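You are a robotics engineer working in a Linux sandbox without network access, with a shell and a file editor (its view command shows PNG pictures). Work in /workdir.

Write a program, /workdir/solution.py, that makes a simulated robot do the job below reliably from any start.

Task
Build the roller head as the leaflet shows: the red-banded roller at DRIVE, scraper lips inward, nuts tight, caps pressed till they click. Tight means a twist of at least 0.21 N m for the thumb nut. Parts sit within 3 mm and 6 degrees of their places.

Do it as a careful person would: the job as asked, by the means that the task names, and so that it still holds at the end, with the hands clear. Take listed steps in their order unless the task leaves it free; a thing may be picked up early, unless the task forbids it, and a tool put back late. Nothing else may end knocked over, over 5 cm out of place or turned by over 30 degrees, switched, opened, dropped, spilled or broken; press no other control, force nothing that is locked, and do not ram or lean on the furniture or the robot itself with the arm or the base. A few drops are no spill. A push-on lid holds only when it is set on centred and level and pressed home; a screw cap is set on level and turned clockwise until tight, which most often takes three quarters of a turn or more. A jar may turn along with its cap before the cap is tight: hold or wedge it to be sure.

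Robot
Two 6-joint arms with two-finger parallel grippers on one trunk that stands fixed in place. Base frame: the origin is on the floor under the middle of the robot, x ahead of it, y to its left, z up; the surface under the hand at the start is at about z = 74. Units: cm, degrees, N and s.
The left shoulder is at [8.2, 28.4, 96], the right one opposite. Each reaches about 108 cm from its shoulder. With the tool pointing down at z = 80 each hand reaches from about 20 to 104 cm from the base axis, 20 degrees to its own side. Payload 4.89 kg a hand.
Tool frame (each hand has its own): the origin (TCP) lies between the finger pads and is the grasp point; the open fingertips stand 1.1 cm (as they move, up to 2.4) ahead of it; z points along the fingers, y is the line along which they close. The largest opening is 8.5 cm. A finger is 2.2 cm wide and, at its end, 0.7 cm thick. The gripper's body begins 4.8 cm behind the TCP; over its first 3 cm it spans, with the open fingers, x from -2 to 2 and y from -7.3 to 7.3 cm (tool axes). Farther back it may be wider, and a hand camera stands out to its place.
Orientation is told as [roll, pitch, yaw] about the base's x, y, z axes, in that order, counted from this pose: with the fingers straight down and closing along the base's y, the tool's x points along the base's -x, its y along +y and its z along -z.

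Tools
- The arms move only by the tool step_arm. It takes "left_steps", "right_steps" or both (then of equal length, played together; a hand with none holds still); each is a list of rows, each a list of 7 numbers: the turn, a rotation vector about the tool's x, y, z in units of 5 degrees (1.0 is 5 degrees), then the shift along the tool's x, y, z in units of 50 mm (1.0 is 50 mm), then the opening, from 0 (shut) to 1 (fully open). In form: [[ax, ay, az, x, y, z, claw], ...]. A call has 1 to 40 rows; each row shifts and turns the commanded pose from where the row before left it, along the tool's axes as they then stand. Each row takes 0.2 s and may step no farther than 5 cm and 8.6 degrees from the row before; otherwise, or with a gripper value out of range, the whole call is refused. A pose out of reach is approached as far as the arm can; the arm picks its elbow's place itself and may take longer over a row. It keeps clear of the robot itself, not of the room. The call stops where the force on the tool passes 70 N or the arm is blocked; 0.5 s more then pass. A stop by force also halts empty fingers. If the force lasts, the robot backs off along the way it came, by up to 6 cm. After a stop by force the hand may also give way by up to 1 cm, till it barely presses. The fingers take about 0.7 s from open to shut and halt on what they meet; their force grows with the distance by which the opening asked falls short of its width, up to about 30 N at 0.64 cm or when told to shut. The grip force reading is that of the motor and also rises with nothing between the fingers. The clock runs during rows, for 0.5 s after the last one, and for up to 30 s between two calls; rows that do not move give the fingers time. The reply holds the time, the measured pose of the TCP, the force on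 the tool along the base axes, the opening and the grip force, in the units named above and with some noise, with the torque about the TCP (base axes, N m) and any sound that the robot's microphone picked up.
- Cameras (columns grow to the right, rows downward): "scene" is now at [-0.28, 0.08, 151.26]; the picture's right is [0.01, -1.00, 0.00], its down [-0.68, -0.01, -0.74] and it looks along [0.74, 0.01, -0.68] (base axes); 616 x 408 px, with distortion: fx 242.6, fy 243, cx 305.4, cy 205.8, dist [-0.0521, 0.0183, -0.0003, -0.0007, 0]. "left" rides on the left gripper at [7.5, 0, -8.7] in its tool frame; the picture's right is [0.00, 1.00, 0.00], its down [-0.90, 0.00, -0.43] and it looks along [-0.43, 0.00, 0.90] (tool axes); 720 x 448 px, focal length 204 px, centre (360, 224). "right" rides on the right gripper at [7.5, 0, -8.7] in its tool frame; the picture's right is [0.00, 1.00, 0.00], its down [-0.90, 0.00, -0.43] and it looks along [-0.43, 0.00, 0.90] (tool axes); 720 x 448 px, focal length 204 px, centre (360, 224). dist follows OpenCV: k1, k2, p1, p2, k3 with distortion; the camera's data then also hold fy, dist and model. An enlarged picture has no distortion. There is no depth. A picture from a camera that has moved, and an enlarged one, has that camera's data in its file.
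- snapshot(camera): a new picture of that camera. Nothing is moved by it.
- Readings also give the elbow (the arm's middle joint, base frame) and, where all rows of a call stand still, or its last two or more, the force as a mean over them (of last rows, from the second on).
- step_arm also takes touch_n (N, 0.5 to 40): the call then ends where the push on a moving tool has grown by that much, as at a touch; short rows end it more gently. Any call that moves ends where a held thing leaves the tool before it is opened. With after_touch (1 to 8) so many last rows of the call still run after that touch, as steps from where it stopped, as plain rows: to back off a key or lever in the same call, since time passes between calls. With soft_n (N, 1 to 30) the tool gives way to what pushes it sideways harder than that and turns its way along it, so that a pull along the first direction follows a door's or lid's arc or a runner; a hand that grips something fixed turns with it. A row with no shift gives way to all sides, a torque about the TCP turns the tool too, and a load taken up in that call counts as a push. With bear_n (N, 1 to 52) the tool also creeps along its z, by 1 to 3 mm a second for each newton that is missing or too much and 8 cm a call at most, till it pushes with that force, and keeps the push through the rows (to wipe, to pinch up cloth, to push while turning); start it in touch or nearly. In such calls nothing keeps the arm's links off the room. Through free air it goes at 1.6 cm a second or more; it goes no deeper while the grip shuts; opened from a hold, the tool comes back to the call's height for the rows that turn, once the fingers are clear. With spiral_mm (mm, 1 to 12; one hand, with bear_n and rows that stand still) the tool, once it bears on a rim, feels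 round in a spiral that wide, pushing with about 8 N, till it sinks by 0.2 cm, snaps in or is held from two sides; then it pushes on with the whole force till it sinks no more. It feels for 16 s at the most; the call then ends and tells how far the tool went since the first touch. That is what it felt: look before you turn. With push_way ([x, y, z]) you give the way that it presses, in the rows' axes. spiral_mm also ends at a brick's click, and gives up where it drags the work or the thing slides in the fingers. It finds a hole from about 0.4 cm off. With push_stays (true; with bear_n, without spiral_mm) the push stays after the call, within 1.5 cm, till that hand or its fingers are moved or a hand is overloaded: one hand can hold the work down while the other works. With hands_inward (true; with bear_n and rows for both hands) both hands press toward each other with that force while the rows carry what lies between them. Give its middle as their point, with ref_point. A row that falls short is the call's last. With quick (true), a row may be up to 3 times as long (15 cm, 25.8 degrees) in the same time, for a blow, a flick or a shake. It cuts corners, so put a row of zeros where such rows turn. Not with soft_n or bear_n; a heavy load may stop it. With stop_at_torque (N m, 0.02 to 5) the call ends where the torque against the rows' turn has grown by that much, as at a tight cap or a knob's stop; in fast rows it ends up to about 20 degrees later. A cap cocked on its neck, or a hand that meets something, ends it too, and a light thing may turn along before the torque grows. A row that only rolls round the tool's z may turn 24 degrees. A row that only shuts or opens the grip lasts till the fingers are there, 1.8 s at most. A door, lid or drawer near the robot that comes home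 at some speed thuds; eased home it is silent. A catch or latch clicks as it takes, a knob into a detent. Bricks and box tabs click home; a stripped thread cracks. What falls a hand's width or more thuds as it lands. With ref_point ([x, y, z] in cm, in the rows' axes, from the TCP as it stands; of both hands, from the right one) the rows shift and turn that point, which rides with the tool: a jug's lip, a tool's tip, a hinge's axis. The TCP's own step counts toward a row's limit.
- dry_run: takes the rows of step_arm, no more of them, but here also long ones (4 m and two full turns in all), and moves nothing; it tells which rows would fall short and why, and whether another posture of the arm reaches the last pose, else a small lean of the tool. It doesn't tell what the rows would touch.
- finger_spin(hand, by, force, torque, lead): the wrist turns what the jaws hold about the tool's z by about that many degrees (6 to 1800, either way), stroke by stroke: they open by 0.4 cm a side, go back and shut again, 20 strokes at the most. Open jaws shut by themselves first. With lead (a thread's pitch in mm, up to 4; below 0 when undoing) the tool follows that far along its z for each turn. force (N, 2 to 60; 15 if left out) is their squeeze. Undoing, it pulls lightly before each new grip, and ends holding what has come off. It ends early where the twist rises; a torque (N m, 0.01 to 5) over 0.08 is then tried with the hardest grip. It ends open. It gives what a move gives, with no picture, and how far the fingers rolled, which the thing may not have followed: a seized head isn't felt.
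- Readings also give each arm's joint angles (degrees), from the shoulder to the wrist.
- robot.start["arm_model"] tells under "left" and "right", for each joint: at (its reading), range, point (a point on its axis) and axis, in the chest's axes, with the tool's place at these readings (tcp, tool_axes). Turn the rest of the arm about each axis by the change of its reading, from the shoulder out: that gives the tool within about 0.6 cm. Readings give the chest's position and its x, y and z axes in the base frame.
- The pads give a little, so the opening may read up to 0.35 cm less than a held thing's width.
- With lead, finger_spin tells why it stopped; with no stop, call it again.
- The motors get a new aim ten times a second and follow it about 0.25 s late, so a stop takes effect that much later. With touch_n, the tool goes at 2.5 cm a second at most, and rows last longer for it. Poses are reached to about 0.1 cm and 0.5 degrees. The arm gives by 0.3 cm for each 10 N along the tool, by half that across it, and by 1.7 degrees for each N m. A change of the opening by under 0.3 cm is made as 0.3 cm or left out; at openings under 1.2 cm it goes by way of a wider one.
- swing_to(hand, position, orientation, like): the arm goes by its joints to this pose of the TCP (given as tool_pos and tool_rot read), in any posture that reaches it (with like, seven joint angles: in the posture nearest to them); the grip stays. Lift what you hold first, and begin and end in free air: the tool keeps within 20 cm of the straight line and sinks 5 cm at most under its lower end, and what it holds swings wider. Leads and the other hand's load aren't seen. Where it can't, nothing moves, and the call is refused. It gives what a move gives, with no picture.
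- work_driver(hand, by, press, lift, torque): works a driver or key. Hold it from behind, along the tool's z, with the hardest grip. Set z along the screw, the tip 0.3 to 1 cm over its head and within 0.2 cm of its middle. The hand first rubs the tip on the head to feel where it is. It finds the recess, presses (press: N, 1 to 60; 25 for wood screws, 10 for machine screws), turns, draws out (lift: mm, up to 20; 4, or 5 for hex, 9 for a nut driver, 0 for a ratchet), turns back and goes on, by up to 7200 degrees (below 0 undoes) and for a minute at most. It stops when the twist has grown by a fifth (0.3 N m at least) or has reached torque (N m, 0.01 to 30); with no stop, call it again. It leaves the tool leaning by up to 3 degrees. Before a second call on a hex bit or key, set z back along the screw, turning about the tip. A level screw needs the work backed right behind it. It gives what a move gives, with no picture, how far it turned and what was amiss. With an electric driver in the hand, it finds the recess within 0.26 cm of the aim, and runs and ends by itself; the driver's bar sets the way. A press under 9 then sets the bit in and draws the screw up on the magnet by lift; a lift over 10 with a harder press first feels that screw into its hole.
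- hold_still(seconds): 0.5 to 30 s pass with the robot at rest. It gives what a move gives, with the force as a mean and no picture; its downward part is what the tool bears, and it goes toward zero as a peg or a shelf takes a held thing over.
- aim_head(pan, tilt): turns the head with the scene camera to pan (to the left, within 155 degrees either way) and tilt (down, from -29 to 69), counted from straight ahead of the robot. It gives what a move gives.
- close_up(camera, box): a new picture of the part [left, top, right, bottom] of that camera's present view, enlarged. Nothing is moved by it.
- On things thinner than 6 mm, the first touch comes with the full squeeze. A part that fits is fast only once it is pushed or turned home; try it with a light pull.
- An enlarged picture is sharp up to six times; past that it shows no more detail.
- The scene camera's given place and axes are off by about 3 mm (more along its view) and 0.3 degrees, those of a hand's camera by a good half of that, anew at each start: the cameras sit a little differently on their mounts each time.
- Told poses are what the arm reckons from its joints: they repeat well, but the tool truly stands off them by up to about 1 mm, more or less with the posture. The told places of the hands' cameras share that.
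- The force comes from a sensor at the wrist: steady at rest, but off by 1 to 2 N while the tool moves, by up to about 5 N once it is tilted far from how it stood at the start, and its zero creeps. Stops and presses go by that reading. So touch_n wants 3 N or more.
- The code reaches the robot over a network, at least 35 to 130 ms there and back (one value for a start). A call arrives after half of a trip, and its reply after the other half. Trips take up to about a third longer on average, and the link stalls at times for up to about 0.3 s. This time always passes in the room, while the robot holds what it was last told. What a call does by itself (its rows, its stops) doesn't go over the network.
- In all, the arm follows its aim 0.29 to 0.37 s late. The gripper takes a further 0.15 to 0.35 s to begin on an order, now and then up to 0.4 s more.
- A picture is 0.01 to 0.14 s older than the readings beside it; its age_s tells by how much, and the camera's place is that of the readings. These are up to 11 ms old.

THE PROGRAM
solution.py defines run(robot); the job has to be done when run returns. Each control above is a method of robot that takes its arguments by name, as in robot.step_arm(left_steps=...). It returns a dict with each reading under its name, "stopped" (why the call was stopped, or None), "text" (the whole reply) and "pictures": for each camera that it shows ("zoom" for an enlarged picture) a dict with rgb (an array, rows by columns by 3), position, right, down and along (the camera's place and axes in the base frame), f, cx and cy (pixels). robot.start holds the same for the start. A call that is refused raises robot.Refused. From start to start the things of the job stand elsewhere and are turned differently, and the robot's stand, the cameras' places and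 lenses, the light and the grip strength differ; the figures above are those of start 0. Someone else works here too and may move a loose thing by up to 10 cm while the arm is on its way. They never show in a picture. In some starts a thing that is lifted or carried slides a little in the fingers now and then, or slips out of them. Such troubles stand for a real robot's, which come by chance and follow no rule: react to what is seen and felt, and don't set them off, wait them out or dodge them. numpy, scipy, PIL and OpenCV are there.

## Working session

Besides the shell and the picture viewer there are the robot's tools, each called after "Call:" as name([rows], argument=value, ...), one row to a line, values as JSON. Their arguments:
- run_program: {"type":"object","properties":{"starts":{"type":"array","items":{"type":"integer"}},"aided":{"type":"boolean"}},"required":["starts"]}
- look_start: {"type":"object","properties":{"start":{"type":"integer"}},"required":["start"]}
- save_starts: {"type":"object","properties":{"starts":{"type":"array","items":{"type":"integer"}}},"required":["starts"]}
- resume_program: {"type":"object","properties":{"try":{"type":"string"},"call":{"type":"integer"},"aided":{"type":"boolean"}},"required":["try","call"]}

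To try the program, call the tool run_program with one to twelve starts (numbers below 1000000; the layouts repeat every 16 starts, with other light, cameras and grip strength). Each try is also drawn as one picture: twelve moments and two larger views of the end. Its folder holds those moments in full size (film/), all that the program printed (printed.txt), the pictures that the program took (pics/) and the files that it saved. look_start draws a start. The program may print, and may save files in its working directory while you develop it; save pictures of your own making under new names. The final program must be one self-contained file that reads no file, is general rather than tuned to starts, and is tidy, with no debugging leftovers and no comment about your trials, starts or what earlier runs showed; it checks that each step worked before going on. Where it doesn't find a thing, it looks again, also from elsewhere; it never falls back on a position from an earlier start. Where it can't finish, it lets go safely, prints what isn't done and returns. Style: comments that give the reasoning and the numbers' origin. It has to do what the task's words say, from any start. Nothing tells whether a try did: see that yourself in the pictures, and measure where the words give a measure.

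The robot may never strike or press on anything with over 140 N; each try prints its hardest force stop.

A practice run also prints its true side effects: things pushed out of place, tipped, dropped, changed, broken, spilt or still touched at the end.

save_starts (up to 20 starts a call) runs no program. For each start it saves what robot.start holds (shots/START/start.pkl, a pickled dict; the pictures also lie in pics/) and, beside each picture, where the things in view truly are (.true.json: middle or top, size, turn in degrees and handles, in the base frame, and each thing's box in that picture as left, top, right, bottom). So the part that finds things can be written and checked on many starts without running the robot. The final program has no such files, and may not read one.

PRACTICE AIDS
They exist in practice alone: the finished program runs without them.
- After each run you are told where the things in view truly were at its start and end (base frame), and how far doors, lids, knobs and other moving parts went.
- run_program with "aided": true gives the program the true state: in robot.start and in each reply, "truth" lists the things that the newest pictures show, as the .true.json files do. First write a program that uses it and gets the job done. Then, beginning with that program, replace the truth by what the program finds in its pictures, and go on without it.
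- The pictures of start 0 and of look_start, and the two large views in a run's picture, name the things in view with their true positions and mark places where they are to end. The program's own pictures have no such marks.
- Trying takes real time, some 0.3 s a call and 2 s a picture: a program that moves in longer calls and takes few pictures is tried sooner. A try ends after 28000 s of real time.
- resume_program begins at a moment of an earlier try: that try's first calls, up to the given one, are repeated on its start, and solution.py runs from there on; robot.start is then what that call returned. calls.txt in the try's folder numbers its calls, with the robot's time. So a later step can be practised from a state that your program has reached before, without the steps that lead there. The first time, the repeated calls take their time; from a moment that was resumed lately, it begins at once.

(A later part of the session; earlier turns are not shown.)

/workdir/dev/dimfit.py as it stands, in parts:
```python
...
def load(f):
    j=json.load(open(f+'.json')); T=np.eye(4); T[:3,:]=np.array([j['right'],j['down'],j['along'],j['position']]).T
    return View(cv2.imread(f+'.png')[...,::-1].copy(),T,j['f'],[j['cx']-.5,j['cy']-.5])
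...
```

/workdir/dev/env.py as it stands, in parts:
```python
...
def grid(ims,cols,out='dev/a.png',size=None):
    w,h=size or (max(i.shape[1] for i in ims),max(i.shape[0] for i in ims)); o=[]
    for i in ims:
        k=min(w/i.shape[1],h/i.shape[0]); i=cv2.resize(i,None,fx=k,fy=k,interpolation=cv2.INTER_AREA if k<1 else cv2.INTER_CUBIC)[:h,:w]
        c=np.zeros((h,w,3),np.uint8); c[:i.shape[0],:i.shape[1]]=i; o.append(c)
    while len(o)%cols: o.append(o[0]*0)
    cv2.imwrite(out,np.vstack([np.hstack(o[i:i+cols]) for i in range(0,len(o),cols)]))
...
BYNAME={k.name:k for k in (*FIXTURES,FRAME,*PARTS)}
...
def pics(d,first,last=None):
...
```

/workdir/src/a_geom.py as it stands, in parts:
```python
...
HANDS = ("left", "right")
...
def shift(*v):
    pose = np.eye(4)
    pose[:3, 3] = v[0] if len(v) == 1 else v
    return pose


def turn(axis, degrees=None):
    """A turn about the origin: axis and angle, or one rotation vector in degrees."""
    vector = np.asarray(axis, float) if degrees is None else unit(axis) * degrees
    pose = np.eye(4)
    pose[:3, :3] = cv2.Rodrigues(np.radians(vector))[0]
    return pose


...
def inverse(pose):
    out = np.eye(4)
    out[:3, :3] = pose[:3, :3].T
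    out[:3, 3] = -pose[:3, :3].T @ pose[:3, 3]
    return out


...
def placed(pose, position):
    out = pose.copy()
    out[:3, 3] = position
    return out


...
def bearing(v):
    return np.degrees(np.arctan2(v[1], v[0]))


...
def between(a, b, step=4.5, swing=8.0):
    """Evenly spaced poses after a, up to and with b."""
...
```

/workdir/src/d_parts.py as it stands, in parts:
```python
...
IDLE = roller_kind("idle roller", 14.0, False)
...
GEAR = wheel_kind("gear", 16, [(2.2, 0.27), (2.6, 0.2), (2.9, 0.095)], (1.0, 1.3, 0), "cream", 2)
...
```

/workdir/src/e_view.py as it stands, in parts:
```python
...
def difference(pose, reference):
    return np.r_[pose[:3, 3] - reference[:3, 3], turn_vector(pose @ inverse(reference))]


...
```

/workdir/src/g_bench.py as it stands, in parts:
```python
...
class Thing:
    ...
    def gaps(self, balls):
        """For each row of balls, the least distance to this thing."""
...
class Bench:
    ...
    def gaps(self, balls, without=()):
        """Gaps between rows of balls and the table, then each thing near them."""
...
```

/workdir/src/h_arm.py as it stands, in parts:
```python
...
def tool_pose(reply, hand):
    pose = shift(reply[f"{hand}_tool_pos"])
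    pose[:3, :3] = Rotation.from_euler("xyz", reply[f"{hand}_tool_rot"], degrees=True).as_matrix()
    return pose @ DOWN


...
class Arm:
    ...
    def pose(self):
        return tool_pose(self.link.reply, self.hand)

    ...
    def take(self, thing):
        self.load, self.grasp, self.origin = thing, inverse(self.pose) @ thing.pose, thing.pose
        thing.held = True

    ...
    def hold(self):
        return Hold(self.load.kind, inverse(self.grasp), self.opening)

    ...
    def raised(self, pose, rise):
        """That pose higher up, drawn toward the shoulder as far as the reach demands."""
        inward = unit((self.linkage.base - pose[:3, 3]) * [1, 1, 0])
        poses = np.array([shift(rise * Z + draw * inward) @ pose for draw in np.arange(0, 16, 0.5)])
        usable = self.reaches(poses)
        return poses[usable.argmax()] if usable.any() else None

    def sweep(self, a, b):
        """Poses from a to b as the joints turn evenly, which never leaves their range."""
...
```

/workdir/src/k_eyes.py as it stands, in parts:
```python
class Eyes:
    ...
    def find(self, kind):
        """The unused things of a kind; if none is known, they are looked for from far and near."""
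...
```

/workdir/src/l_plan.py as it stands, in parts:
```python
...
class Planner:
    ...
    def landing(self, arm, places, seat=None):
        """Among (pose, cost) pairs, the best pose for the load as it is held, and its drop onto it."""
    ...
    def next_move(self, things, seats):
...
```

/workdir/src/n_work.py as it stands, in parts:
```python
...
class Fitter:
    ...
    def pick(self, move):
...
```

```bash
cd /workdir; f(){ awk -v a=$2 -v b=$3 '{n=substr($1,2)+0; if(n>=a&&n<=b)print}' runs/$1*/log.txt | sed -E 's/ c[0-9]+\]/]/; s/ +/ /g; s/\[ /[/g; s/ \]/]/g' | cut -c1-170; }; echo 32; f 018_start32 417 513 | tail -22; echo 33; f 018_start33 469 520; echo 36; f 018_start36 485 571 | grep -v measure
```

```text
32
[456 t813] stroke False 240 force [-1.2 0.07 -2.65] high 0.61
[458 t821] measure nut score 0.52 share 1.00 mm/deg [0.01 -0. -0.04 -0.75 -0.65 -0.]
[465 t838] stroke False 240 force [-0.62 -0.17 -2.73] high 0.52
[467 t845] measure nut score 0.53 share 1.00 mm/deg [0.01 0.02 -0.08 -1.59 -0.25 0.01]
[474 t862] stroke False 240 force [-0.43 0.57 -2.92] high 0.43
[476 t869] measure nut score 0.53 share 1.00 mm/deg [0.01 0. -0.14 -1.12 -0.56 0.]
[483 t886] stroke False 240 force [-0.98 -0.13 -2.96] high 0.33
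[485 t894] measure nut score 0.52 share 1.00 mm/deg [0.01 -0. 0.05 -1.04 -0.52 0.]
[492 t911] stroke False 240 force [-0.35 -0.31 -2.35] high 0.26
[494 t918] measure nut score 0.52 share 1.00 mm/deg [0.01 0.01 0.11 -1.58 -0.44 0.01]
[498 t928] STOP stopped in row 26 (left hand): the torque grew by the amount asked; the commanded pose is now the measured one
[501 t932] stroke True 184 force [-0.19 0.03 -0.01] high 0.18
[502 t932] TROUBLE the robot refused a call (row 1 steps farther than a row can; nothing moved)
[512 t942] frame frame [82.31 3.74 75.44] tilt 0 yaw -93 score 0.35 share 0.69 colour 0.57 worth -1.2 [-1.3 0.09 0.07]
[512 t942] review gear [70.87 4.73 74.56] tilt 0 yaw 34 score 0.89 share 1.00 colour 0.88 worth 25.4 moved [0.05 0.13 -0.04]
[512 t942] review gear [85. -25.81 75.36] tilt 0 yaw 10 score 0.78 share 1.00 colour 0.81 worth 20.1 moved [-0.22 0.01 -0.02]
[512 t942] review sprocket [83.49 -44.28 74.47] tilt 0 yaw 35 score 0.69 share 1.00 colour 0.78 worth 12.6 moved [-0. -0. 0.]
[512 t942] review nut [78.6 -14.56 75.72] tilt 0 yaw 0 score 0.70 share 1.00 colour 0.79 worth 9.0 moved [-0.07 -0.06 -0.03]
[512 t942] review red cap [77.66 -42.23 74.65] tilt 0 yaw 0 score 0.79 share 1.00 colour 0.81 worth 6.7 moved [0. 0. -0.]
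[512 t942] review green cap [68.59 -24.18 74.66] tilt 0 yaw 0 score 0.87 share 1.00 colour 0.95 worth 7.9 moved [0. 0. 0.]
[513 t945] CHECKPOINT
[513 t945] STROKES left 0.0 0.0 [152 -88]
33
[469 t892] CHECKPOINT
[469 t892] STROKES right 9.999999999999975 0.029999999999999957 [104 -48]
[471 t897] measure nut score 0.57 share 1.00 mm/deg [0.84 -0.78 -0.3 -0.54 -0.32 0.]
[472 t899] settle [0.11 -0.57 0.2 -0.14 0.17 0.13]
[479 t914] stroke False 152 force [-2.33 5.72 0.02] high 0.84
[481 t919] measure nut score 0.50 share 1.00 mm/deg [0.02 -0. -0.49 -0.28 0.39 0.]
[488 t932] stroke False 152 force [3.61 6.33 0.02] high 0.74
[490 t937] measure nut score 0.52 share 1.00 mm/deg [-0.01 -0.01 -0.81 0.57 -0.34 -0.]
[497 t950] stroke False 152 force [5.24 3.48 0.12] high 0.61
[499 t955] measure nut score 0.43 share 1.00 mm/deg [-0.03 -0.01 -0.01 0.87 -1.25 -0.01]
[506 t968] stroke False 152 force [5.98 4.23 -0.16] high 0.56
[508 t973] measure nut score 0.33 share 1.00 mm/deg [-0.03 -0.01 -0.61 0.5 -2.98 -0.01]
[515 t987] stroke False 152 force [7.3 6.71 0.05] high 0.44
[517 t992] measure nut score 0.25 share 1.00 mm/deg [-0.02 -0. -0.98 0.5 -3.82 -0.01]
[519 t996] tight [0, 0] 0.29059219698962124
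[519 t996] TROUBLE the nut at the IDLE end is not tight
36
[485 t869] CHECKPOINT
[485 t869] STROKES right 9.999999999999975 0.059999999999999984 [72 -32]
[488 t875] settle [0.22 -0.44 0.1 0.19 0.25 -0.15]
[495 t888] stroke False 104 force [-4.01 0.25 0.78] high 0.88
[504 t903] stroke False 104 force [1.64 5.22 -0.13] high 0.81
[513 t919] stroke False 104 force [4.88 3.68 0.01] high 0.78
[522 t934] stroke False 104 force [2.75 4.71 0.09] high 0.69
[531 t950] stroke False 104 force [6.12 4.71 0.01] high 0.62
[540 t966] stroke False 104 force [6.05 3.36 0.16] high 0.54
[549 t983] stroke False 104 force [6.72 4.26 -0.05] high 0.44
[558 t999] stroke False 104 force [6.88 4.23 0.03] high 0.37
[567 t1014] stroke False 104 force [9.02 4.12 0.02] high 0.26
[571 t1022] tight [0, 0] 0.18822274092738667
[571 t1022] TROUBLE the nut at the DRIVE end is not tight
```

```bash
cd /workdir; cat > dev/st.py <<'E'
exec(open('dev/env.py').read())
import pickle
def recs(d):
    d=sorted(glob.glob(f'/workdir/runs/{d}*'))[-1]; f=open(d+'/rec.pkl','rb')
    while True:
        try: yield pickle.load(f)
        except (EOFError,pickle.UnpicklingError): return
run,a,b,h=sys.argv[1],int(sys.argv[2]),int(sys.argv[3]),sys.argv[4]
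for name,kw,r,n in recs(run):
    if a<=n<=b and name=='step_arm':
        P=tool_pose(r,h); F=np.array(r.get(f'{h}_mean force') or r[f'{h}_contact_force'])
        print(n,len(kw[f'{h}_steps']),'pos',P[:3,3],'yawy',round(bearing(P[:3,1])),'open',r[f'{h}_opening'],'F',F,'Ftool',P[:3,:3].T@F,'T',r[f'{h}_ft_torque'])
E
python dev/st.py 018_start36 487 530 right | sed -E 's/ +/ /g; s/\[ /[/g; s/ \]/]/g'
```

```text
488 4 pos [90. -8.61 94.31] yawy 162 open 3.8 F [-1.32 0.43 -0.89] Ftool [0.16 1.38 0.88] T [-0.04, -0.2, -0.03]
489 7 pos [90.18 -8.05 90.9] yawy 162 open 3.8 F [-1.5 0.3 -0.6] Ftool [0.29 1.52 0.57] T [-0.04, -0.2, -0.01]
490 2 pos [90.19 -8.05 90.91] yawy 162 open 3.8 F [-1.35 0.27 -0.58] Ftool [0.26 1.36 0.55] T [-0.04, -0.19, -0.01]
491 1 pos [90.17 -8.05 90.92] yawy 162 open 2.81 F [-1.54 0.27 -0.51] Ftool [0.31 1.54 0.47] T [-0.01, -0.15, -0.03]
492 14 pos [89.96 -7.4 90.87] yawy 58 open 2.81 F [-4.3 0.4 1.2] Ftool [3.59 -1.96 -1.83] T [0.0, 0.0, 0.04]
493 3 pos [89.96 -7.4 90.87] yawy 58 open 2.81 F [-4.19 0.57 1.27] Ftool [3.58 -1.76 -1.9] T [-0.02, 0.04, 0.03]
494 1 pos [89.97 -7.43 90.87] yawy 58 open 3.89 F [-0.97 0.84 0.54] Ftool [1.15 0.2 -0.75] T [-0.03, 0.0, 0.01]
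495 2 pos [89.97 -7.42 90.86] yawy 58 open 3.89 F [-0.18 0.32 0.49] Ftool [0.23 0.18 -0.54] T [-0.02, 0.01, 0.02]
496 16 pos [90.07 -8.06 90.88] yawy 162 open 3.89 F [-1.09 0.37 -0.76] Ftool [0.12 1.15 0.75] T [-0.04, -0.12, -0.02]
498 1 pos [90.07 -8.06 90.88] yawy 162 open 3.89 F [-1.1 0.3 -0.9] Ftool [0.21 1.14 0.87] T [-0.03, -0.13, -0.02]
499 2 pos [90.07 -8.06 90.88] yawy 162 open 3.89 F [-0.94 0.33 -0.83] Ftool [0.12 1. 0.82] T [-0.05, -0.12, -0.02]
500 1 pos [90.13 -8.07 90.91] yawy 162 open 2.81 F [0.26 0.21 -0.61] Ftool [-0.17 -0.18 0.65] T [-0.08, -0.2, -0.02]
501 14 pos [89.91 -7.4 90.87] yawy 58 open 2.81 F [1.6 5.2 0.5] Ftool [1.33 5.25 -0.75] T [-0.07, 0.05, 0.08]
502 3 pos [89.91 -7.4 90.87] yawy 58 open 2.81 F [1.21 5.17 0.42] Ftool [1.65 5.01 -0.73] T [-0.03, -0.03, 0.08]
503 1 pos [89.92 -7.4 90.87] yawy 58 open 3.93 F [-0.4 0.43 0.44] Ftool [0.48 0.15 -0.53] T [-0.03, -0.07, 0.03]
504 2 pos [89.92 -7.4 90.87] yawy 58 open 3.89 F [-0.43 -0.05 0.55] Ftool [0.24 -0.27 -0.6] T [-0.03, -0.04, 0.03]
505 16 pos [90.04 -7.97 90.85] yawy 162 open 3.89 F [-1.28 0.31 -0.72] Ftool [0.23 1.31 0.69] T [-0.06, -0.12, -0.01]
507 1 pos [90.04 -7.97 90.85] yawy 162 open 3.89 F [-1.11 0.25 -0.77] Ftool [0.24 1.13 0.74] T [-0.04, -0.13, -0.01]
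508 2 pos [90.04 -7.98 90.85] yawy 162 open 3.89 F [-1.09 0.25 -0.75] Ftool [0.23 1.11 0.72] T [-0.04, -0.13, -0.01]
509 1 pos [90.15 -8.03 90.86] yawy 162 open 2.77 F [1.14 0.04 -0.86] Ftool [-0.23 -1.07 0.92] T [-0.07, -0.25, -0.04]
510 14 pos [89.92 -7.42 90.81] yawy 58 open 2.77 F [3.7 3.7 0.5] Ftool [-1.23 5.1 -0.27] T [-0.08, -0.11, 0.05]
511 3 pos [89.92 -7.42 90.81] yawy 58 open 2.77 F [4.55 4.11 0.62] Ftool [-1.73 5.91 -0.3] T [-0.14, -0.09, 0.02]
512 1 pos [89.93 -7.41 90.81] yawy 58 open 3.89 F [-0.16 0.67 0.56] Ftool [0.39 0.48 -0.64] T [-0.09, -0.05, 0.02]
513 2 pos [89.93 -7.41 90.81] yawy 58 open 3.89 F [-0.33 0.43 0.61] Ftool [0.39 0.19 -0.69] T [-0.04, -0.02, 0.02]
514 16 pos [90.03 -7.97 90.83] yawy 162 open 3.89 F [-1.18 0.28 -0.95] Ftool [0.26 1.21 0.92] T [-0.04, -0.16, -0.01]
516 1 pos [90.03 -7.97 90.84] yawy 162 open 3.89 F [-1.1 0.2 -1.] Ftool [0.32 1.11 0.96] T [-0.02, -0.16, -0.01]
517 2 pos [90.03 -7.97 90.84] yawy 162 open 3.89 F [-1.09 0.25 -1.1] Ftool [0.29 1.12 1.06] T [-0.02, -0.17, -0.01]
518 1 pos [90.15 -8.02 90.84] yawy 162 open 2.77 F [1.14 -0.1 -0.93] Ftool [-0.09 -1.11 0.97] T [-0.05, -0.28, -0.05]
519 14 pos [89.83 -7.37 90.8] yawy 58 open 2.67 F [2.1 4.8 0.8] Ftool [0.63 5.18 -0.91] T [-0.07, -0.03, 0.07]
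520 3 pos [89.83 -7.36 90.8] yawy 58 open 2.67 F [2.35 5.29 0.71] Ftool [0.7 5.73 -0.83] T [-0.17, -0.04, 0.02]
521 1 pos [89.84 -7.35 90.8] yawy 58 open 3.89 F [-0.25 0.88 0.61] Ftool [0.57 0.61 -0.72] T [-0.06, -0.05, 0.01]
522 2 pos [89.84 -7.35 90.8] yawy 58 open 3.89 F [-0.4 0.58 0.62] Ftool [0.53 0.28 -0.72] T [-0.08, -0.04, 0.02]
523 16 pos [89.97 -7.99 90.81] yawy 162 open 3.89 F [-1.27 0.39 -0.94] Ftool [0.18 1.33 0.92] T [-0.03, -0.16, -0.03]
525 1 pos [89.98 -7.97 90.72] yawy 162 open 3.89 F [-1.4 0.3 -0.9] Ftool [0.3 1.43 0.86] T [-0.03, -0.19, -0.04]
526 2 pos [89.98 -7.97 90.76] yawy 162 open 3.89 F [-1.25 0.35 -0.87] Ftool [0.2 1.3 0.85] T [-0.04, -0.18, -0.03]
527 1 pos [90.13 -8.06 90.77] yawy 162 open 2.67 F [1.39 -0.24 -0.9] Ftool [-0.04 -1.39 0.93] T [-0.08, -0.21, -0.04]
528 14 pos [89.89 -7.39 90.73] yawy 58 open 2.67 F [6.1 4.7 0.9] Ftool [-2.81 7.21 -0.41] T [-0.04, 0.01, 0.07]
529 3 pos [89.89 -7.39 90.73] yawy 58 open 2.67 F [5.88 4.8 0.71] Ftool [-2.53 7.19 -0.26] T [-0.05, -0.04, 0.06]
530 1 pos [89.89 -7.38 90.73] yawy 58 open 3.89 F [-0.17 0.26 0.61] Ftool [0.17 0.13 -0.65] T [-0.04, -0.04, 0.02]
```

```bash
cd /workdir; cat > dev/st2.py <<'E'
exec(open('dev/env.py').read())
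import pickle
def recs(d):
    d=sorted(glob.glob(f'/workdir/runs/{d}*'))[-1]; f=open(d+'/rec.pkl','rb')
    while True:
        try: yield pickle.load(f)
        except (EOFError,pickle.UnpicklingError): return
run,a,b,h=sys.argv[1],int(sys.argv[2]),int(sys.argv[3]),sys.argv[4]
aim=None
for name,kw,r,n in recs(run):
    if a<=n<=b and name=='step_arm':
        P=tool_pose(r,h)
        if aim is None: aim=P
        else:
            for row in kw[f'{h}_steps']: aim=aim@placed(turn(np.array(row[:3])*5),np.array(row[3:6])*5)
        extra=[l for l in r['text'].split('\n') if not l.startswith(('left','right','t:','chest','head','stopped'))]
        print(n,len(kw[f'{h}_steps']),[k for k in kw if 'steps' not in k],'open',r[f'{h}_opening'],'err',difference(aim,P)*[10,10,10,1,1,1],extra)
E
python dev/st2.py 018_start36 490 540 right | sed -E 's/ +/ /g; s/\[ /[/g; s/ \]/]/g' | cut -c1-220
```

```text
490 2 [] open 3.8 err [0. 0. 0. 0. 0. 0.] []
491 1 [] open 2.81 err [0.2 0. -0.1 -0.03 -0.09 -0.02] []
492 14 ['stop_at_torque'] open 2.81 err [0.54 -1.63 0.06 -0.11 -0.04 0.24] []
493 3 [] open 2.81 err [0.54 -1.63 0.06 -0.11 -0.04 0.24] []
494 1 [] open 3.89 err [0.44 -1.33 0.06 -0.15 0.46 -0.22] []
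495 2 [] open 3.89 err [0.44 -1.43 0.16 -0.15 0.46 -0.32] []
496 16 [] open 3.89 err [0.9 0.12 -0.06 0.03 0.41 -0.13] []
498 1 [] open 3.89 err [0.92 0.11 -0.39 0.03 0.41 -0.13] []
499 2 [] open 3.89 err [0.92 0.11 -0.39 0.03 0.41 -0.13] []
500 1 [] open 2.81 err [0.32 0.21 -0.69 0.06 0.5 -0.11] []
501 14 ['stop_at_torque'] open 2.81 err [0.76 -1.62 -0.63 0.27 0.2 0.27] []
502 3 [] open 2.81 err [0.76 -1.62 -0.63 0.27 0.2 0.27] []
503 1 [] open 3.93 err [0.66 -1.62 -0.63 0.27 0.2 0.27] []
504 2 [] open 3.89 err [0.66 -1.62 -0.63 0.27 0.2 0.27] []
505 16 [] open 3.89 err [1.34 -0.39 -0.45 -0.03 0.22 -0.06] []
507 1 [] open 3.89 err [1.37 -0.41 -0.41 -0.03 0.22 -0.06] []
508 2 [] open 3.89 err [1.37 -0.31 -0.41 -0.03 0.22 -0.06] []
509 1 [] open 2.77 err [0.27 0.19 -0.51 -0.04 0.53 -0.01] []
510 14 ['stop_at_torque'] open 2.77 err [0.81 -1.04 -0.35 0.18 0.61 0.02] []
511 3 [] open 2.77 err [0.81 -1.04 -0.35 0.26 0.56 0.14] []
512 1 [] open 3.89 err [0.71 -1.14 -0.35 0.26 0.56 0.14] []
513 2 [] open 3.89 err [0.71 -1.14 -0.35 0.26 0.56 0.14] []
514 16 [] open 3.89 err [1.83 -0.13 -0.57 0.22 0.34 -0.13] []
516 1 [] open 3.89 err [1.82 -0.14 -1.16 0.22 0.34 -0.13] []
517 2 [] open 3.89 err [1.82 -0.14 -1.16 0.22 0.34 -0.13] []
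518 1 [] open 2.77 err [0.62 0.36 -1.16 0.28 0.53 0.] []
519 14 ['stop_at_torque'] open 2.67 err [2.07 -1.27 -1.1 0.02 0.35 0.02] []
520 3 [] open 2.67 err [2.07 -1.37 -1.1 0.07 0.44 0.12] []
521 1 [] open 3.89 err [1.97 -1.47 -1.1 0.16 0.39 0.24] []
522 2 [] open 3.89 err [1.97 -1.47 -1.1 0.16 0.39 0.24] []
523 16 [] open 3.89 err [2.63 0.42 -1.22 0.12 0.37 -0.23] []
525 1 [] open 3.89 err [2.52 0.21 -0.71 0.12 0.37 -0.23] []
526 2 [] open 3.89 err [2.52 0.21 -1.11 0.12 0.37 -0.23] []
527 1 [] open 2.67 err [1.02 1.11 -1.21 0.18 0.56 -0.09] []
528 14 ['stop_at_torque'] open 2.67 err [1.66 -0.72 -1.15 0.29 0.42 -0.25] []
529 3 [] open 2.67 err [1.66 -0.72 -1.15 0.35 0.5 -0.15] []
530 1 [] open 3.89 err [1.66 -0.82 -1.15 0.29 0.42 -0.15] []
531 2 [] open 3.89 err [1.66 -0.82 -1.15 0.29 0.42 -0.15] []
532 16 [] open 3.89 err [3.18 0.77 -1.37 0.13 0.06 -0.08] []
534 1 [] open 3.89 err [3.04 0.77 -1.81 0.13 0.06 -0.08] []
535 2 [] open 3.89 err [3.04 0.77 -1.81 0.13 0.06 -0.08] []
536 1 [] open 2.67 err [1.44 1.97 -2.21 0.19 0.25 -0.05] []
537 14 ['stop_at_torque'] open 2.67 err [2.69 -0.66 -2.25 0.21 0.47 0.04] []
538 3 [] open 2.67 err [2.69 -0.66 -2.15 0.13 0.52 0.02] []
539 1 [] open 3.89 err [2.69 -0.66 -2.25 0.13 0.52 0.12] []
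540 2 [] open 3.89 err [2.69 -0.66 -2.15 0.13 0.52 0.12] []
```

```bash
cd /workdir; cat > dev/st3.py <<'E'
exec(open('dev/env.py').read())
import pickle
from scipy.linalg import expm
def recs(d):
    d=sorted(glob.glob(f'/workdir/runs/{d}*'))[-1]; f=open(d+'/rec.pkl','rb')
    while True:
        try: yield pickle.load(f)
        except (EOFError,pickle.UnpicklingError): return
def tw(row):
    w=np.radians(np.array(row[:3])*5); A=np.zeros((4,4)); A[:3,:3]=[[0,-w[2],w[1]],[w[2],0,-w[0]],[-w[1],w[0],0]]; A[:3,3]=np.array(row[3:6])*5; return expm(A)
H={'H0':lambda row:placed(turn(np.array(row[:3])*5),np.array(row[3:6])*5),'H3':lambda row:turn(np.array(row[:3])*5)@shift(np.array(row[3:6])*5),'H4':tw}
last={}
c=0
for name,kw,r,n in recs(sys.argv[1]):
    if 't' not in r: continue
    for h in HANDS:
        P=tool_pose(r,h)
        if name=='step_arm' and f'{h}_steps' in kw and not r['stopped']:
            out={}
            for k,f in H.items():
                a=last[h]
                for row in kw[f'{h}_steps']: a=a@f(row)
                out[k]=(a-P)[:3,3]*10
            if np.linalg.norm(out['H0']-out['H3'])>float(sys.argv[2]) and n>=int(sys.argv[3]) and c<int(sys.argv[4]):
                c+=1; print(n,len(kw[f'{h}_steps']),[k for k in kw if 'steps' not in k],*[f'{k} {v}' for k,v in out.items()])
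        last[h]=P
E
python dev/st3.py 018_start36 5 0 10; python dev/st3.py 018_start36 0.3 490 14
```

```text
13 26 [] H0 [-0.24 -0.24  0.73] H3 [-86.09 -41.55   0.58] H4 [-42.69 -21.89   0.65]
21 25 [] H0 [ 0.05  0.63 -1.02] H3 [54.75 26.48 16.89] H4 [27.2  14.01  7.94]
22 21 [] H0 [0.05 0.32 0.07] H3 [ 52.34 -43.23   0.07] H4 [ 26.64 -20.92   0.07]
31 25 [] H0 [ 0.15 -0.83 -0.22] H3 [6.72 9.43 1.86] H4 [3.32 4.38 0.82]
69 14 [] H0 [ 0.12 -0.38  0.08] H3 [3.56 8.7  0.21] H4 [1.88 4.14 0.14]
85 11 [] H0 [-0.52  0.11 -0.86] H3 [ 0.86 -3.63  9.13] H4 [ 0.25 -1.7   4.14]
88 29 [] H0 [-0.92  0.87  2.53] H3 [-14.8   12.47  17.45] H4 [-7.91  6.63  9.97]
89 22 [] H0 [ 0.15 -0.07  0.52] H3 [-4.69 -7.71 11.27] H4 [-2.25 -3.9   5.9 ]
99 17 [] H0 [ 0.81 -0.37  1.6 ] H3 [-5.71  1.79  1.53] H4 [-2.45  0.69  1.56]
114 12 [] H0 [ 0.81 -0.55 -0.26] H3 [-17.9    7.03  -0.22] H4 [-8.5   3.35 -0.24]
492 14 ['stop_at_torque'] H0 [ 0.34 -1.63  0.17] H3 [ 1.03 -1.44  0.16] H4 [ 0.68 -1.53  0.17]
496 16 [] H0 [ 0.48  1.56 -0.22] H3 [ 1.14  1.82 -0.22] H4 [ 0.81  1.68 -0.22]
501 14 ['stop_at_torque'] H0 [ 0.44 -1.84  0.04] H3 [ 1.13 -1.64  0.05] H4 [ 0.78 -1.73  0.04]
505 16 [] H0 [0.66 1.22 0.2 ] H3 [1.26 1.52 0.2 ] H4 [0.97 1.36 0.2 ]
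510 14 ['stop_at_torque'] H0 [ 0.54 -1.23  0.15] H3 [ 1.24 -1.04  0.15] H4 [ 0.89 -1.13  0.15]
514 16 [] H0 [ 1.11  1.01 -0.18] H3 [ 1.73  1.34 -0.18] H4 [ 1.43  1.17 -0.18]
519 14 ['stop_at_torque'] H0 [ 1.45 -1.64  0.02] H3 [ 2.14 -1.44  0.03] H4 [ 1.79 -1.53  0.02]
523 16 [] H0 [ 0.64  1.88 -0.1 ] H3 [ 1.26  2.19 -0.1 ] H4 [ 0.95  2.03 -0.1 ]
528 14 ['stop_at_torque'] H0 [ 0.64 -1.84  0.03] H3 [ 1.33 -1.64  0.03] H4 [ 0.98 -1.73  0.03]
532 16 [] H0 [ 1.53  1.59 -0.19] H3 [ 2.13  1.95 -0.18] H4 [ 1.83  1.76 -0.18]
537 14 ['stop_at_torque'] H0 [ 1.24 -2.64 -0.06] H3 [ 1.93 -2.44 -0.06] H4 [ 1.58 -2.53 -0.06]
541 16 [] H0 [0.8  1.78 0.51] H3 [1.42 2.13 0.51] H4 [1.12 1.95 0.51]
546 14 ['stop_at_torque'] H0 [ 1.05 -3.04 -0.28] H3 [ 1.74 -2.84 -0.28] H4 [ 1.39 -2.93 -0.28]
550 16 [] H0 [ 1.38  2.16 -0.29] H3 [ 1.99  2.53 -0.29] H4 [ 1.69  2.34 -0.29]
```

```bash
cd /workdir; cat > dev/st4.py <<'E'
exec(open('dev/env.py').read())
import pickle
np.set_printoptions(precision=4)
def recs(d):
    d=sorted(glob.glob(f'/workdir/runs/{d}*'))[-1]; f=open(d+'/rec.pkl','rb')
    while True:
        try: yield pickle.load(f)
        except (EOFError,pickle.UnpicklingError): return
R=[(kw,r,n) for name,kw,r,n in recs('018_start36') if name=='step_arm' and 490<=n<=570]
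for kw,r,n in R:
    if n in (492,496): print(n,np.array(kw['right_steps'])[:3]); 
print(R[2][1]['text'])
np.set_printoptions(precision=2)
for q in (0,0.001,0.002,0.004,0.005,0.01,0.02):
    aim=tool_pose(R[0][1],'right'); out=[]
    for kw,r,n in R[1:]:
        for row in kw['right_steps']:
            row=np.array(row)
            if q: row[3:6]=np.round(row[3:6]/q)*q
            aim=aim@placed(turn(row[:3]*5),row[3:6]*5)
        if n in (495,499,513,517,531,535,558,562): out.append((aim-tool_pose(r,'right'))[:3,3]*10)
    print(q,*out)
E
python dev/st4.py | sed -E 's/ +/ /g; s/\[ /[/g; s/ \]/]/g' | cut -c1-220
```

```text
492 [[0. 0. 0. 0. 0. 0. 0.]
 [0.2778 0. 1.5757 -0.0005 0.0091 0.0007 0.]
 [0.2778 0. 1.5757 -0.0005 0.0091 0.0007 0.]]
496 [[-0.2778 0. -1.5757 0.0046 -0.012 -0.0008 0.4588]
 [-0.2778 0. -1.5757 -0.0006 -0.0091 0.0001 0.4588]
 [-0.2778 0. -1.5757 -0.0006 -0.0091 0.0001 0.4588]]
t: 883.7
left_tool_pos: [42.17, 56.15, 103.74]
left_tool_rot: [-0.2, -0.2, -0.1]
left_contact_force: [-0.7, 0.8, -1.1]
left_ft_torque: [-0.12, -0.11, 0.01]
left_opening: 8.51
left_grip_force: 0.0
left_joint angles: [-41.7, -16.0, 0.0, 119.2, 103.1, 89.7, -41.9]
left_elbow: [-2.32, 33.7, 136.8]
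right_tool_pos: [89.96, -7.4, 90.87]
right_tool_rot: [0.1, -9.6, -32.4]
right_contact_force: [-4.3, 0.4, 1.2]
right_ft_torque: [0.0, 0.0, 0.04]
right_opening: 2.81
right_grip_force: 24.6
right_joint angles: [15.8, 64.5, 0.0, 26.5, 97.5, 97.1, 47.7]
right_elbow: [42.69, -30.89, 114.31]
right joints allow a turn about the tool's z of: [120.0, -220.0]
chest position: [-0.02, 0.0, 96.0]
chest axes: [[1.0, 0.0, 0.0001], [0.0, 1.0, 0.0], [-0.0001, 0.0, 1.0]]
head pan, tilt: [0.0, 42.1]
0 [0.44 -1.43 0.16] [0.92 0.11 -0.39] [0.71 -1.14 -0.35] [1.82 -0.14 -1.16] [1.66 -0.82 -1.15] [3.04 0.77 -1.81] [3.7 0.02 -2.07] [4.84 1.69 -2.11]
0.001 [0.74 -1.38 -0.] [1.33 0.32 -0.47] [1.91 -0.72 -0.66] [3.17 0.39 -1.4] [3.75 -0.03 -1.63] [5.29 1.68 -2.22] [7.22 1.35 -2.73] [8.51 3.18 -2.66]
0.002 [-0.08 -1.13 0.53] [0.22 -0.19 -0.04] [-1.27 -1.4 0.67] [-0.3 -0.93 -0.13] [-1.67 -1.53 0.59] [-0.45 -0.49 -0.02] [-1.63 -1.47 0.8] [-0.6 -0.33 0.72]
0.004 [0.37 -2.17 0.52] [0.35 -0.11 -0.13] [-0.45 -2.35 0.6] [0.18 -0.8 -0.08] [-0.61 -2.38 0.65] [0.23 -0.32 0.07] [-0.54 -2.37 0.94] [-0.05 -0.33 0.83]
0.005 [-0.08 -1.13 0.53] [0.26 0.01 0.01] [-1.1 -1.17 0.74] [-0.05 -0.63 -0.03] [-1.39 -1.12 0.61] [-0.15 -0.08 -0.07] [-1.41 -0.9 0.86] [-0.46 0.29 0.84]
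0.01 [-0.08 -1.13 0.53] [0.48 -0.08 -0.19] [-0.88 -1.26 0.54] [-0.04 -0.59 -0.28] [-1.38 -1.08 0.36] [-0.34 0.09 -0.36] [-1.19 -0.99 0.66] [-0.04 0.02 0.93]
0.02 [2.2 -6.3 0.5] [0.67 -0.75 0.3] [2.07 -7.25 1.] [1.07 -1.65 0.7] [2.47 -7.55 1.8] [1.67 -1.45 1.6] [3.22 -7.48 2.42] [2.17 -1.11 2.13]
```

```bash
cd /workdir; cat > dev/st5.py <<'E'
exec(open('dev/env.py').read())
import pickle
def recs(d):
    d=sorted(glob.glob(f'/workdir/runs/{d}*'))[-1]; f=open(d+'/rec.pkl','rb')
    while True:
        try: yield pickle.load(f)
        except (EOFError,pickle.UnpicklingError): return
D=[]
for run in ('018_start36','018_start33','018_start32'):
  last={}; calm={}
  for name,kw,r,n in recs(run):
    if 't' not in r: continue
    for h in HANDS:
        P=tool_pose(r,h)
        if name=='step_arm' and f'{h}_steps' in kw:
            rows=np.array(kw[f'{h}_steps']); still=not r['stopped'] and abs(rows[-3:,:6]).max()<1e-9 and len(rows)>2
            if still and calm.get(h) and len(rows)>8: D.append((last[h],rows,P))
            calm[h]=still or (calm.get(h) and abs(rows[:,:6]).max()<1e-9)
        last[h]=P
print(len(D))
def ev(f):
    E=[]
    for a,rows,P in D:
        for row in f(rows.copy()): a=a@placed(turn(row[:3]*5),row[3:6]*5)
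        E.append(difference(a,P)*[10,10,10,1,1,1])
    E=np.array(E); return np.sqrt((E**2).mean(0)), np.median(np.linalg.norm(E[:,:3],axis=1))
def rnd(q,sl):
    def f(r): r[:,sl]=np.round(r[:,sl]/q)*q; return r
    return f
def dead(q,sl):
    def f(r): r[:,sl]=np.where(abs(r[:,sl])<q,0,r[:,sl]); return r
    return f
print('none',*ev(lambda r:r))
for q in (0.001,0.002,0.005,0.01): print('round',q,*ev(rnd(q,slice(3,6))),' dead',*ev(dead(q,slice(3,6))))
for q in (0.01,0.02,0.05): print('turn round',q,*ev(rnd(q,slice(0,3))),' dead',*ev(dead(q,slice(0,3))))
E
python dev/st5.py | sed -E 's/ +/ /g; s/\[ /[/g; s/ \]/]/g' | cut -c1-220
```

```text
253
none [1.06 0.76 1.04 0.77 1.31 0.22] 0.9659176718166984
round 0.001 [1.1 0.77 1.05 0.77 1.31 0.22] 1.0082164091543706 dead [1.01 0.73 1.03 0.77 1.31 0.22] 0.9595805085177922
round 0.002 [1.02 0.71 1.02 0.77 1.31 0.22] 0.9199965682484033 dead [1.01 0.73 1.03 0.77 1.31 0.22] 0.9668073283241132
round 0.005 [1.07 0.68 1.07 0.77 1.31 0.22] 1.0388926479916125 dead [1.03 0.89 1.04 0.77 1.31 0.22] 1.0285572887940064
round 0.01 [1.23 0.97 1.18 0.77 1.31 0.22] 1.2895075097949316 dead [1.18 2.37 1.04 0.77 1.31 0.22] 1.0907049596726763
turn round 0.01 [1.16 0.83 1.08 0.77 1.3 0.28] 1.1255598557663549 dead [1.1 0.79 1.08 0.77 1.31 0.23] 1.0087924406541708
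turn round 0.02 [1.55 1.06 1.17 0.78 1.32 0.38] 1.268566896395867 dead [1.13 0.83 1.09 0.78 1.32 0.24] 1.0206461354185208
turn round 0.05 [3.1 2.18 2.52 0.9 1.33 1.11] 1.728745570712978 dead [1.23 1.1 1.8 0.84 1.33 0.26] 1.122832209855081
```

```bash
cd /workdir; cat > dev/f.sh <<'E'
#!/bin/bash
# f.sh RUN A B [width]: log lines of calls A..B
awk -v a=$2 -v b=$3 '{n=substr($1,2)+0; if(n>=a&&n<=b)print}' $(ls -d /workdir/runs/$1* | tail -1)/log.txt | sed -E 's/ t[0-9]+ c[0-9]+\]/]/; s/ +/ /g; s/\[ /[/g; s/ \]/]/g; s/ mm\/deg//; s/ share 1.00//; s/ tilt 0 yaw 0//' | cut -c1-${4:-170}
E
cat > dev/s.sh <<'E'
#!/bin/bash
# s.sh RUNGLOB...: troubles and notable events
for d in "$@"; do for r in $(ls -d /workdir/runs/$d*); do echo "== $(basename $r) $(tail -1 $r/log.txt | cut -d']' -f1)"; grep -h -e TROUBLE -e ' tight ' -e 'SEARCH [1-9]' -e Traceback -e regrasp -e 'put down' -e HEARD $r/log.txt | grep -v 'HEARD snap' | sed -E 's/ t[0-9]+ c[0-9]+\]/]/; s/ +/ /g; s/np.float64\(([0-9]\.[0-9]{0,2})[0-9]*\)/\1/g; s/([0-9]\.[0-9]{2})[0-9]+/\1/g' | cut -c1-110 | uniq -f1 -c | sed -E 's/^ +1 //; s/^ +/x/' | head -${N:-14}; done; done
E
chmod +x dev/*.sh
dev/f.sh 018_start33 118 134 | grep -v review; echo; dev/f.sh 018_start36 729 745 | grep -v review; echo; grep -n -m3 "no free way" runs/018_start44/log.txt
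```

```text
[118] CHECKPOINT
[120] red idle roller 0.0 0.76
[120] red idle roller 0.0 0.76
[120] red idle roller 0.0 0.76
[120] red idle roller 0.0 0.75
[121] CHECKPOINT
[121] MOVE idle roller left idle roller at the IDLE end 10.8 lean 40
[123] red idle roller 0.0 0.82
[124] measure idle roller score 0.86 [-0.01 -0.01 -0.1 0.02 0.04 -0.03]
[125] settle [-0.45 0.01 0.77 -0.12 -0. 0.08]
[126] settle [-0.35 -0.09 -0.43 -0.12 -0. 0.08]
[128] at [-1.15 0.11 -0.68 -0.12 -0. 0.08]
[129] gripped 1.2 1.2 [0.88 1.03 1.3] 36.1
[131] measure idle roller score 0.26 share 0.89 [-1.97 -5.11 -15.02 4.47 -4.76 -1.09]
[132] regrasp 0.8246260166791429 [0.84 0.14 -3.59 19.55 3.31 4.8]
[132] TROUBLE no free way for the arm

[729] tight [np.float64(0.22984164990220404), np.float64(0.2611620880744935), np.float64(0.3613438003954244)] 0.07306633465414336
[730] CHECKPOINT
[733] CHECKPOINT
[733] MOVE gear right gear at the IDLE end 0.9 lean 0
[733] TROUBLE no free way for the arm
[743] frame frame [82.3 -7.69 75.47] tilt 0 yaw -0 score 0.88 share 0.38 colour 0.90 worth 33.7 [-0.01 -0.11 0.08]
[744] CHECKPOINT
[744] MOVE gear right gear at the IDLE end 0.9 lean 0

261:[135 t222 c25] TROUBLE no free way for the arm
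299:[168 t275 c29] TROUBLE no free way for the arm
339:[198 t320 c34] TROUBLE no free way for the arm
```

```bash
cd /workdir; dev/f.sh 018_start33 132 175 | grep -v -e review -e ' red ' | head -30; echo; dev/f.sh 018_start44 115 170 | grep -v -e review -e ' red '; cat > dev/t.py <<'E'
exec(open('dev/env.py').read())
a=pics('018_start33',[124,131,132]); b=pics('018_start44',125,135)
grid(a+b[-3:],3,size=(480,300))
E
python dev/t.py
```

```text
[132] regrasp 0.8246260166791429 [0.84 0.14 -3.59 19.55 3.31 4.8]
[132] TROUBLE no free way for the arm
[135] measure idle roller score 0.22 share 0.84 [1.43 -11.58 -4.01 -5.44 -0.25 -2.19]
[136] regrasp 0.6568929142510146 [3.15 -2.45 0.66 -13.14 -16.18 2.85]
[137] settle [1.5 -1.17 -2.93 0.13 -0.05 0.09]
[138] settle [-0.1 0.63 0.37 0.26 -0.03 0.13]
[139] settle [0.1 -0.47 0.27 0.26 -0.03 0.13]
[141] put down 0.0 [-0.4 -0.47 -0.33 0.26 -0.03 0.13] [-0.18 0.09 -2.19]
[152] frame frame [77.14 -2.53 75.39] tilt 0 yaw -168 score 0.68 share 0.88 colour 0.95 worth 55.4 [0.04 -0.01 0.02]
[153] CHECKPOINT
[156] CHECKPOINT
[156] MOVE idle roller right idle roller at the IDLE end 0.1 lean 0
[160] measure idle roller score 0.77 [0.16 0.07 -0.9 -0.03 0.07 0.34]
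[161] settle [-0.46 0.63 1. -0.11 -0.16 -0.05]
[162] settle [-0.26 -0.17 -0.6 -0.11 -0.16 -0.05]
[164] at [0.1 -0.17 -0.5 -0.11 -0.16 -0.05]
[165] gripped 1.2 1.2 [0.26 0.59 0.53] 35.6
[167] measure idle roller score 0.73 share 0.73 [-0.19 0.07 -0.01 0.1 0.03 0.56]
[169] measure idle roller score 0.74 share 0.73 [0.39 0.11 -0.15 0.03 -0.14 -0.33]
[171] measure frame score 0.81 share 0.79 [0.02 0.19 0.24 -0. 0.01 -0.03]
[173] measure idle roller score 0.69 share 0.67 [0.28 0.13 -0.03 0.04 -0.12 0.03]
[174] settle [0.08 0.29 -0.49 0.16 -0.32 0.07]
[175] settle [0.28 0.29 -0.69 0.17 0.13 0.07]

[115] measure frame score 0.81 share 0.70 [-0.26 0.21 0.1 0.09 0.02 0.03]
[117] measure drive roller score 0.75 share 0.77 [-0.04 -0.08 -0.08 -0.03 0.05 -0.23]
[118] settle [-0.96 0.25 0.17 -0.01 0.03 -0.16]
[119] settle [0.04 0.15 0.07 -0.01 0.03 -0.16]
[121] lowered [-0.19 -0.32 -0.33 -0.03 -0.07 -0.16] [-0.73 -0.48 5.79] [-0.12 -0.06 0.] False
[124] measure drive roller score 0.71 [-0.19 -0.34 -0.58 -0.11 0. -0.46]
[124] seat drive roller at the DRIVE end [-0.19 -0.34 -0.58] True
[125] CHECKPOINT
[125] MOVE idle roller left idle roller at the IDLE end 1.2 lean 20
[128] measure idle roller score 0.82 [0.25 0.19 -0.52 -0. 0.07 -0.05]
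[129] settle [0.8 -0.98 0.16 0.21 -0.05 -0.09]
[130] settle [-0.2 0.12 0.36 0.21 -0.05 -0.09]
[132] at [-0.11 0.11 0.48 0.21 -0.05 -0.09]
[133] gripped 1.15 1.2 [-0.95 1.55 -0.12] 42.7
[135] measure idle roller score 0.75 share 0.71 [-0.24 -0.27 -0.16 -0.17 -0.01 0.33]
[135] TROUBLE no free way for the arm
[138] measure idle roller score 0.75 share 0.71 [-0.05 0.14 -0.11 0.06 0.1 0.13]
[139] settle [-0.06 0.29 0.14 -0.11 0.1 -0.04]
[141] put down 0.0 [-0.46 0.29 -0.06 -0.11 0.1 -0.04] [-0.43 2.31 -3.47]
[152] frame frame [84.55 7.88 75.26] tilt 0 yaw -158 score 0.76 share 0.88 colour 0.95 worth 67.0 [0.13 -0.01 -0.06]
[153] CHECKPOINT
[156] CHECKPOINT
[156] MOVE idle roller left idle roller at the IDLE end 1.2 lean 20
[159] measure idle roller score 0.82 [0.29 0.02 -0.56 0. 0.08 -0.15]
[160] settle [-0.46 -0.17 1.42 0.12 -0.17 -0.05]
[161] settle [-0.86 0.03 -0.48 0.12 -0.17 -0.05]
[162] settle [-0.86 0.03 -0.48 0.12 -0.17 -0.05]
[165] at [0.82 0.19 -0.16 0.12 -0.17 -0.05]
[166] gripped 1.15 1.2 [0.51 1.24 -0.18] 43.2
[168] measure idle roller score 0.73 share 0.72 [-0.06 0.23 -0.1 0.01 0.05 0.6]
[168] TROUBLE no free way for the arm
```

View /workdir/dev/a.png

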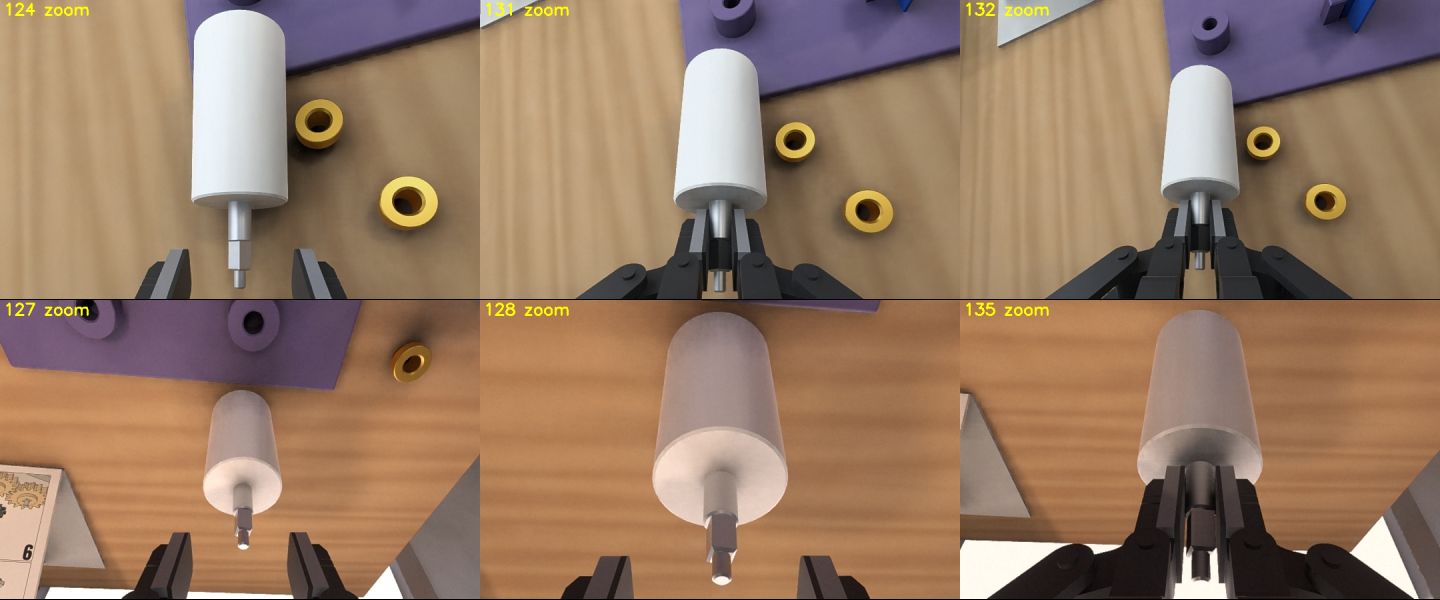

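```bash
cd /workdir; cat >> dev/env.py <<'E'
class _Robot:
    class Refused(Exception): pass
class _U(pickle.Unpickler):
    def persistent_load(s, i):
        return ROBOT if i == 'robot' else BYNAME[i[5:]] if i.startswith('kind:') else globals()[i[6:]]
ROBOT=_Robot()
def loadck(run,n):
    F,ROBOT.start=_U(open(sorted(glob.glob(f'/workdir/runs/{run}*/ck/{n}.pkl'))[-1],'rb')).load(); return F
def setpose(F,run,n):
    f=open(sorted(glob.glob(f'/workdir/runs/{run}*'))[-1]+'/rec.pkl','rb')
    while True:
        name,kw,r,k=pickle.load(f)
        if k>n: break
        if 't' in r: F.link.reply=r
    for a in F.arms: a.aim=a.pose
E
cat > dev/t.py <<'E'
exec(open('dev/env.py').read())
def explain(arm,goal):
    start=arm.aim; ends=arm.room([start,goal])-0.3; print('ends',ends,start[:3,3],goal[:3,3])
    for up,down in [(0,0),(6,6),(10,6),(15,6),(15,15),(21,10),(21,21)]:
        a=arm.raised(start,up) if up else start; b=arm.raised(goal,down)
        if a is None or b is None: print(up,down,'none'); continue
        legs=[between(start,a)+[a] if up else [],arm.sweep(a,b),[b]+between(b,goal) if down else []]
        poses=[p for l in legs for p in l]
        dense=np.array([p for pair in zip([start]+poses,poses) for p in between(*pair,1.5)])
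        away=np.linalg.norm(dense[:,None,:3,3]-np.array([start,goal])[:,:3,3],axis=-1)
        room=arm.room(dense); sp=room-np.minimum((ends+0.2*away).min(1),3); i=sp.argmin()
        who=[t.kind.name for t in arm.bench.things if t is not arm.load and arm.gaps(dense[i:i+1],without=[t]).min()>room[i]+1e-3]
        print(up,down,a[:3,3],b[:3,3],'spare %.2f room %.2f'%(sp[i],room[i]),dense[i,:3,3],who,'minroom %.2f'%room.min())
F=loadck('018_start44',125); seats=[s for s in F.steps[1] if not s.done]
m=F.planner.next_move(F.eyes.find(IDLE),seats); arm=m.arm
setpose(F,'018_start44',135); m.thing.pose=shift(3*Z)@m.thing.pose; arm.take(m.thing)
goal,drop=F.planner.landing(arm,[(m.seat.pose(),0)],m.seat)
explain(arm,shift(m.seat.rise*Z)@goal@inverse(arm.grasp))
F=loadck('018_start36',733); seats=F.steps[6]
m=F.planner.next_move(F.eyes.find(GEAR),seats); arm=m.arm; print(arm.hand,[(a.parked,a.aim[:3,3]) for a in F.arms])
explain(arm,m.pick@shift(0,0,-m.hold.standoff)); o=F.arms[0]; explain(o,o.rest)
E
OPENBLAS_NUM_THREADS=1 python dev/t.py | sed -E 's/ +/ /g; s/\[ /[/g; s/ \]/]/g'
```

```text
ends [2.74 -0.1] [100.79 43.79 90.31] [86.26 9.14 91.49]
0 0 [100.79 43.79 90.31] [86.26 9.14 91.49] spare -0.90 room 0.10 [89.42 13.63 91.37] ['frame'] minroom -0.13
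6 6 [100.79 43.79 96.31] [86.26 9.14 97.49] spare -1.47 room -0.13 [88.7 12.46 97.43] ['frame'] minroom -0.13
10 6 [100.79 43.79 100.31] [86.26 9.14 97.49] spare -1.39 room 0.03 [88.8 12.44 97.87] ['frame'] minroom 0.03
15 6 [100.29 43.78 105.31] [86.26 9.14 97.49] spare -1.61 room 0.13 [89.78 13.57 98.74] ['frame'] minroom -0.02
15 15 [100.29 43.78 105.31] [86.26 9.14 106.49] spare -0.83 room 0.31 [86.26 9.14 97.74] ['drive roller'] minroom 0.19
21 10 [97.79 43.73 111.31] [86.26 9.14 101.49] spare -0.82 room 0.19 [86.26 9.14 97.04] ['drive roller'] minroom 0.19
21 21 [97.79 43.73 111.31] [86.26 9.14 112.49] spare -0.83 room 0.19 [86.26 9.14 97.09] ['drive roller'] minroom 0.19
right [(np.True_, array([42., 56., 104.])), (np.False_, array([85.75, -18.3 , 86.34]))]
ends [2.18 0.27] [85.75 -18.3 86.34] [85.67 -18.18 79.69]
0 0 [85.75 -18.3 86.34] [85.67 -18.18 79.69] spare -0.56 room 0.38 [85.79 -18.23 83.] ['plate'] minroom 0.38
6 6 [85.75 -18.3 92.34] [85.67 -18.18 85.69] spare -0.57 room 0.31 [85.67 -18.18 82.69] ['plate'] minroom 0.31
10 6 [85.75 -18.3 96.34] [85.67 -18.18 85.69] spare -0.57 room 0.31 [85.67 -18.18 82.69] ['plate'] minroom 0.31
15 6 [85.75 -18.3 101.34] [85.67 -18.18 85.69] spare -0.57 room 0.31 [85.67 -18.18 82.69] ['plate'] minroom 0.31
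15 15 [85.75 -18.3 101.34] [85.67 -18.18 94.69] spare -0.67 room 0.36 [85.67 -18.18 83.44] ['plate'] minroom 0.31
21 10 [85.75 -18.3 107.34] [85.67 -18.18 89.69] spare -0.63 room 0.30 [85.67 -18.18 83.02] ['plate'] minroom 0.30
21 21 [85.75 -18.3 107.34] [85.67 -18.18 100.69] spare -0.55 room 0.56 [85.67 -18.18 83.89] ['plate'] minroom 0.31
ends [3.7 3.7] [42. 56. 104.] [42. 56. 104.]
0 0 [42. 56. 104.] [42. 56. 104.] spare 1.00 room 4.00 [42. 56. 104.] [] minroom 4.00
6 6 [42. 56. 110.] [42. 56. 110.] spare 1.00 room 4.00 [42. 56. 105.5] [] minroom 4.00
10 6 [42. 56. 114.] [42. 56. 110.] spare 1.00 room 4.00 [42. 56. 105.11] [] minroom 4.00
15 6 [42. 56. 119.] [42. 56. 110.] spare 1.00 room 4.00 [42. 56. 105.25] [] minroom 4.00
15 15 [42. 56. 119.] [42. 56. 119.] spare 1.00 room 4.00 [42. 56. 105.25] [] minroom 4.00
21 10 [42. 56. 125.] [42. 56. 114.] spare 1.00 room 4.00 [42. 56. 105.4] [] minroom 4.00
21 21 [42. 56. 125.] [42. 56. 125.] spare 1.00 room 4.00 [42. 56. 105.4] [] minroom 4.00
```

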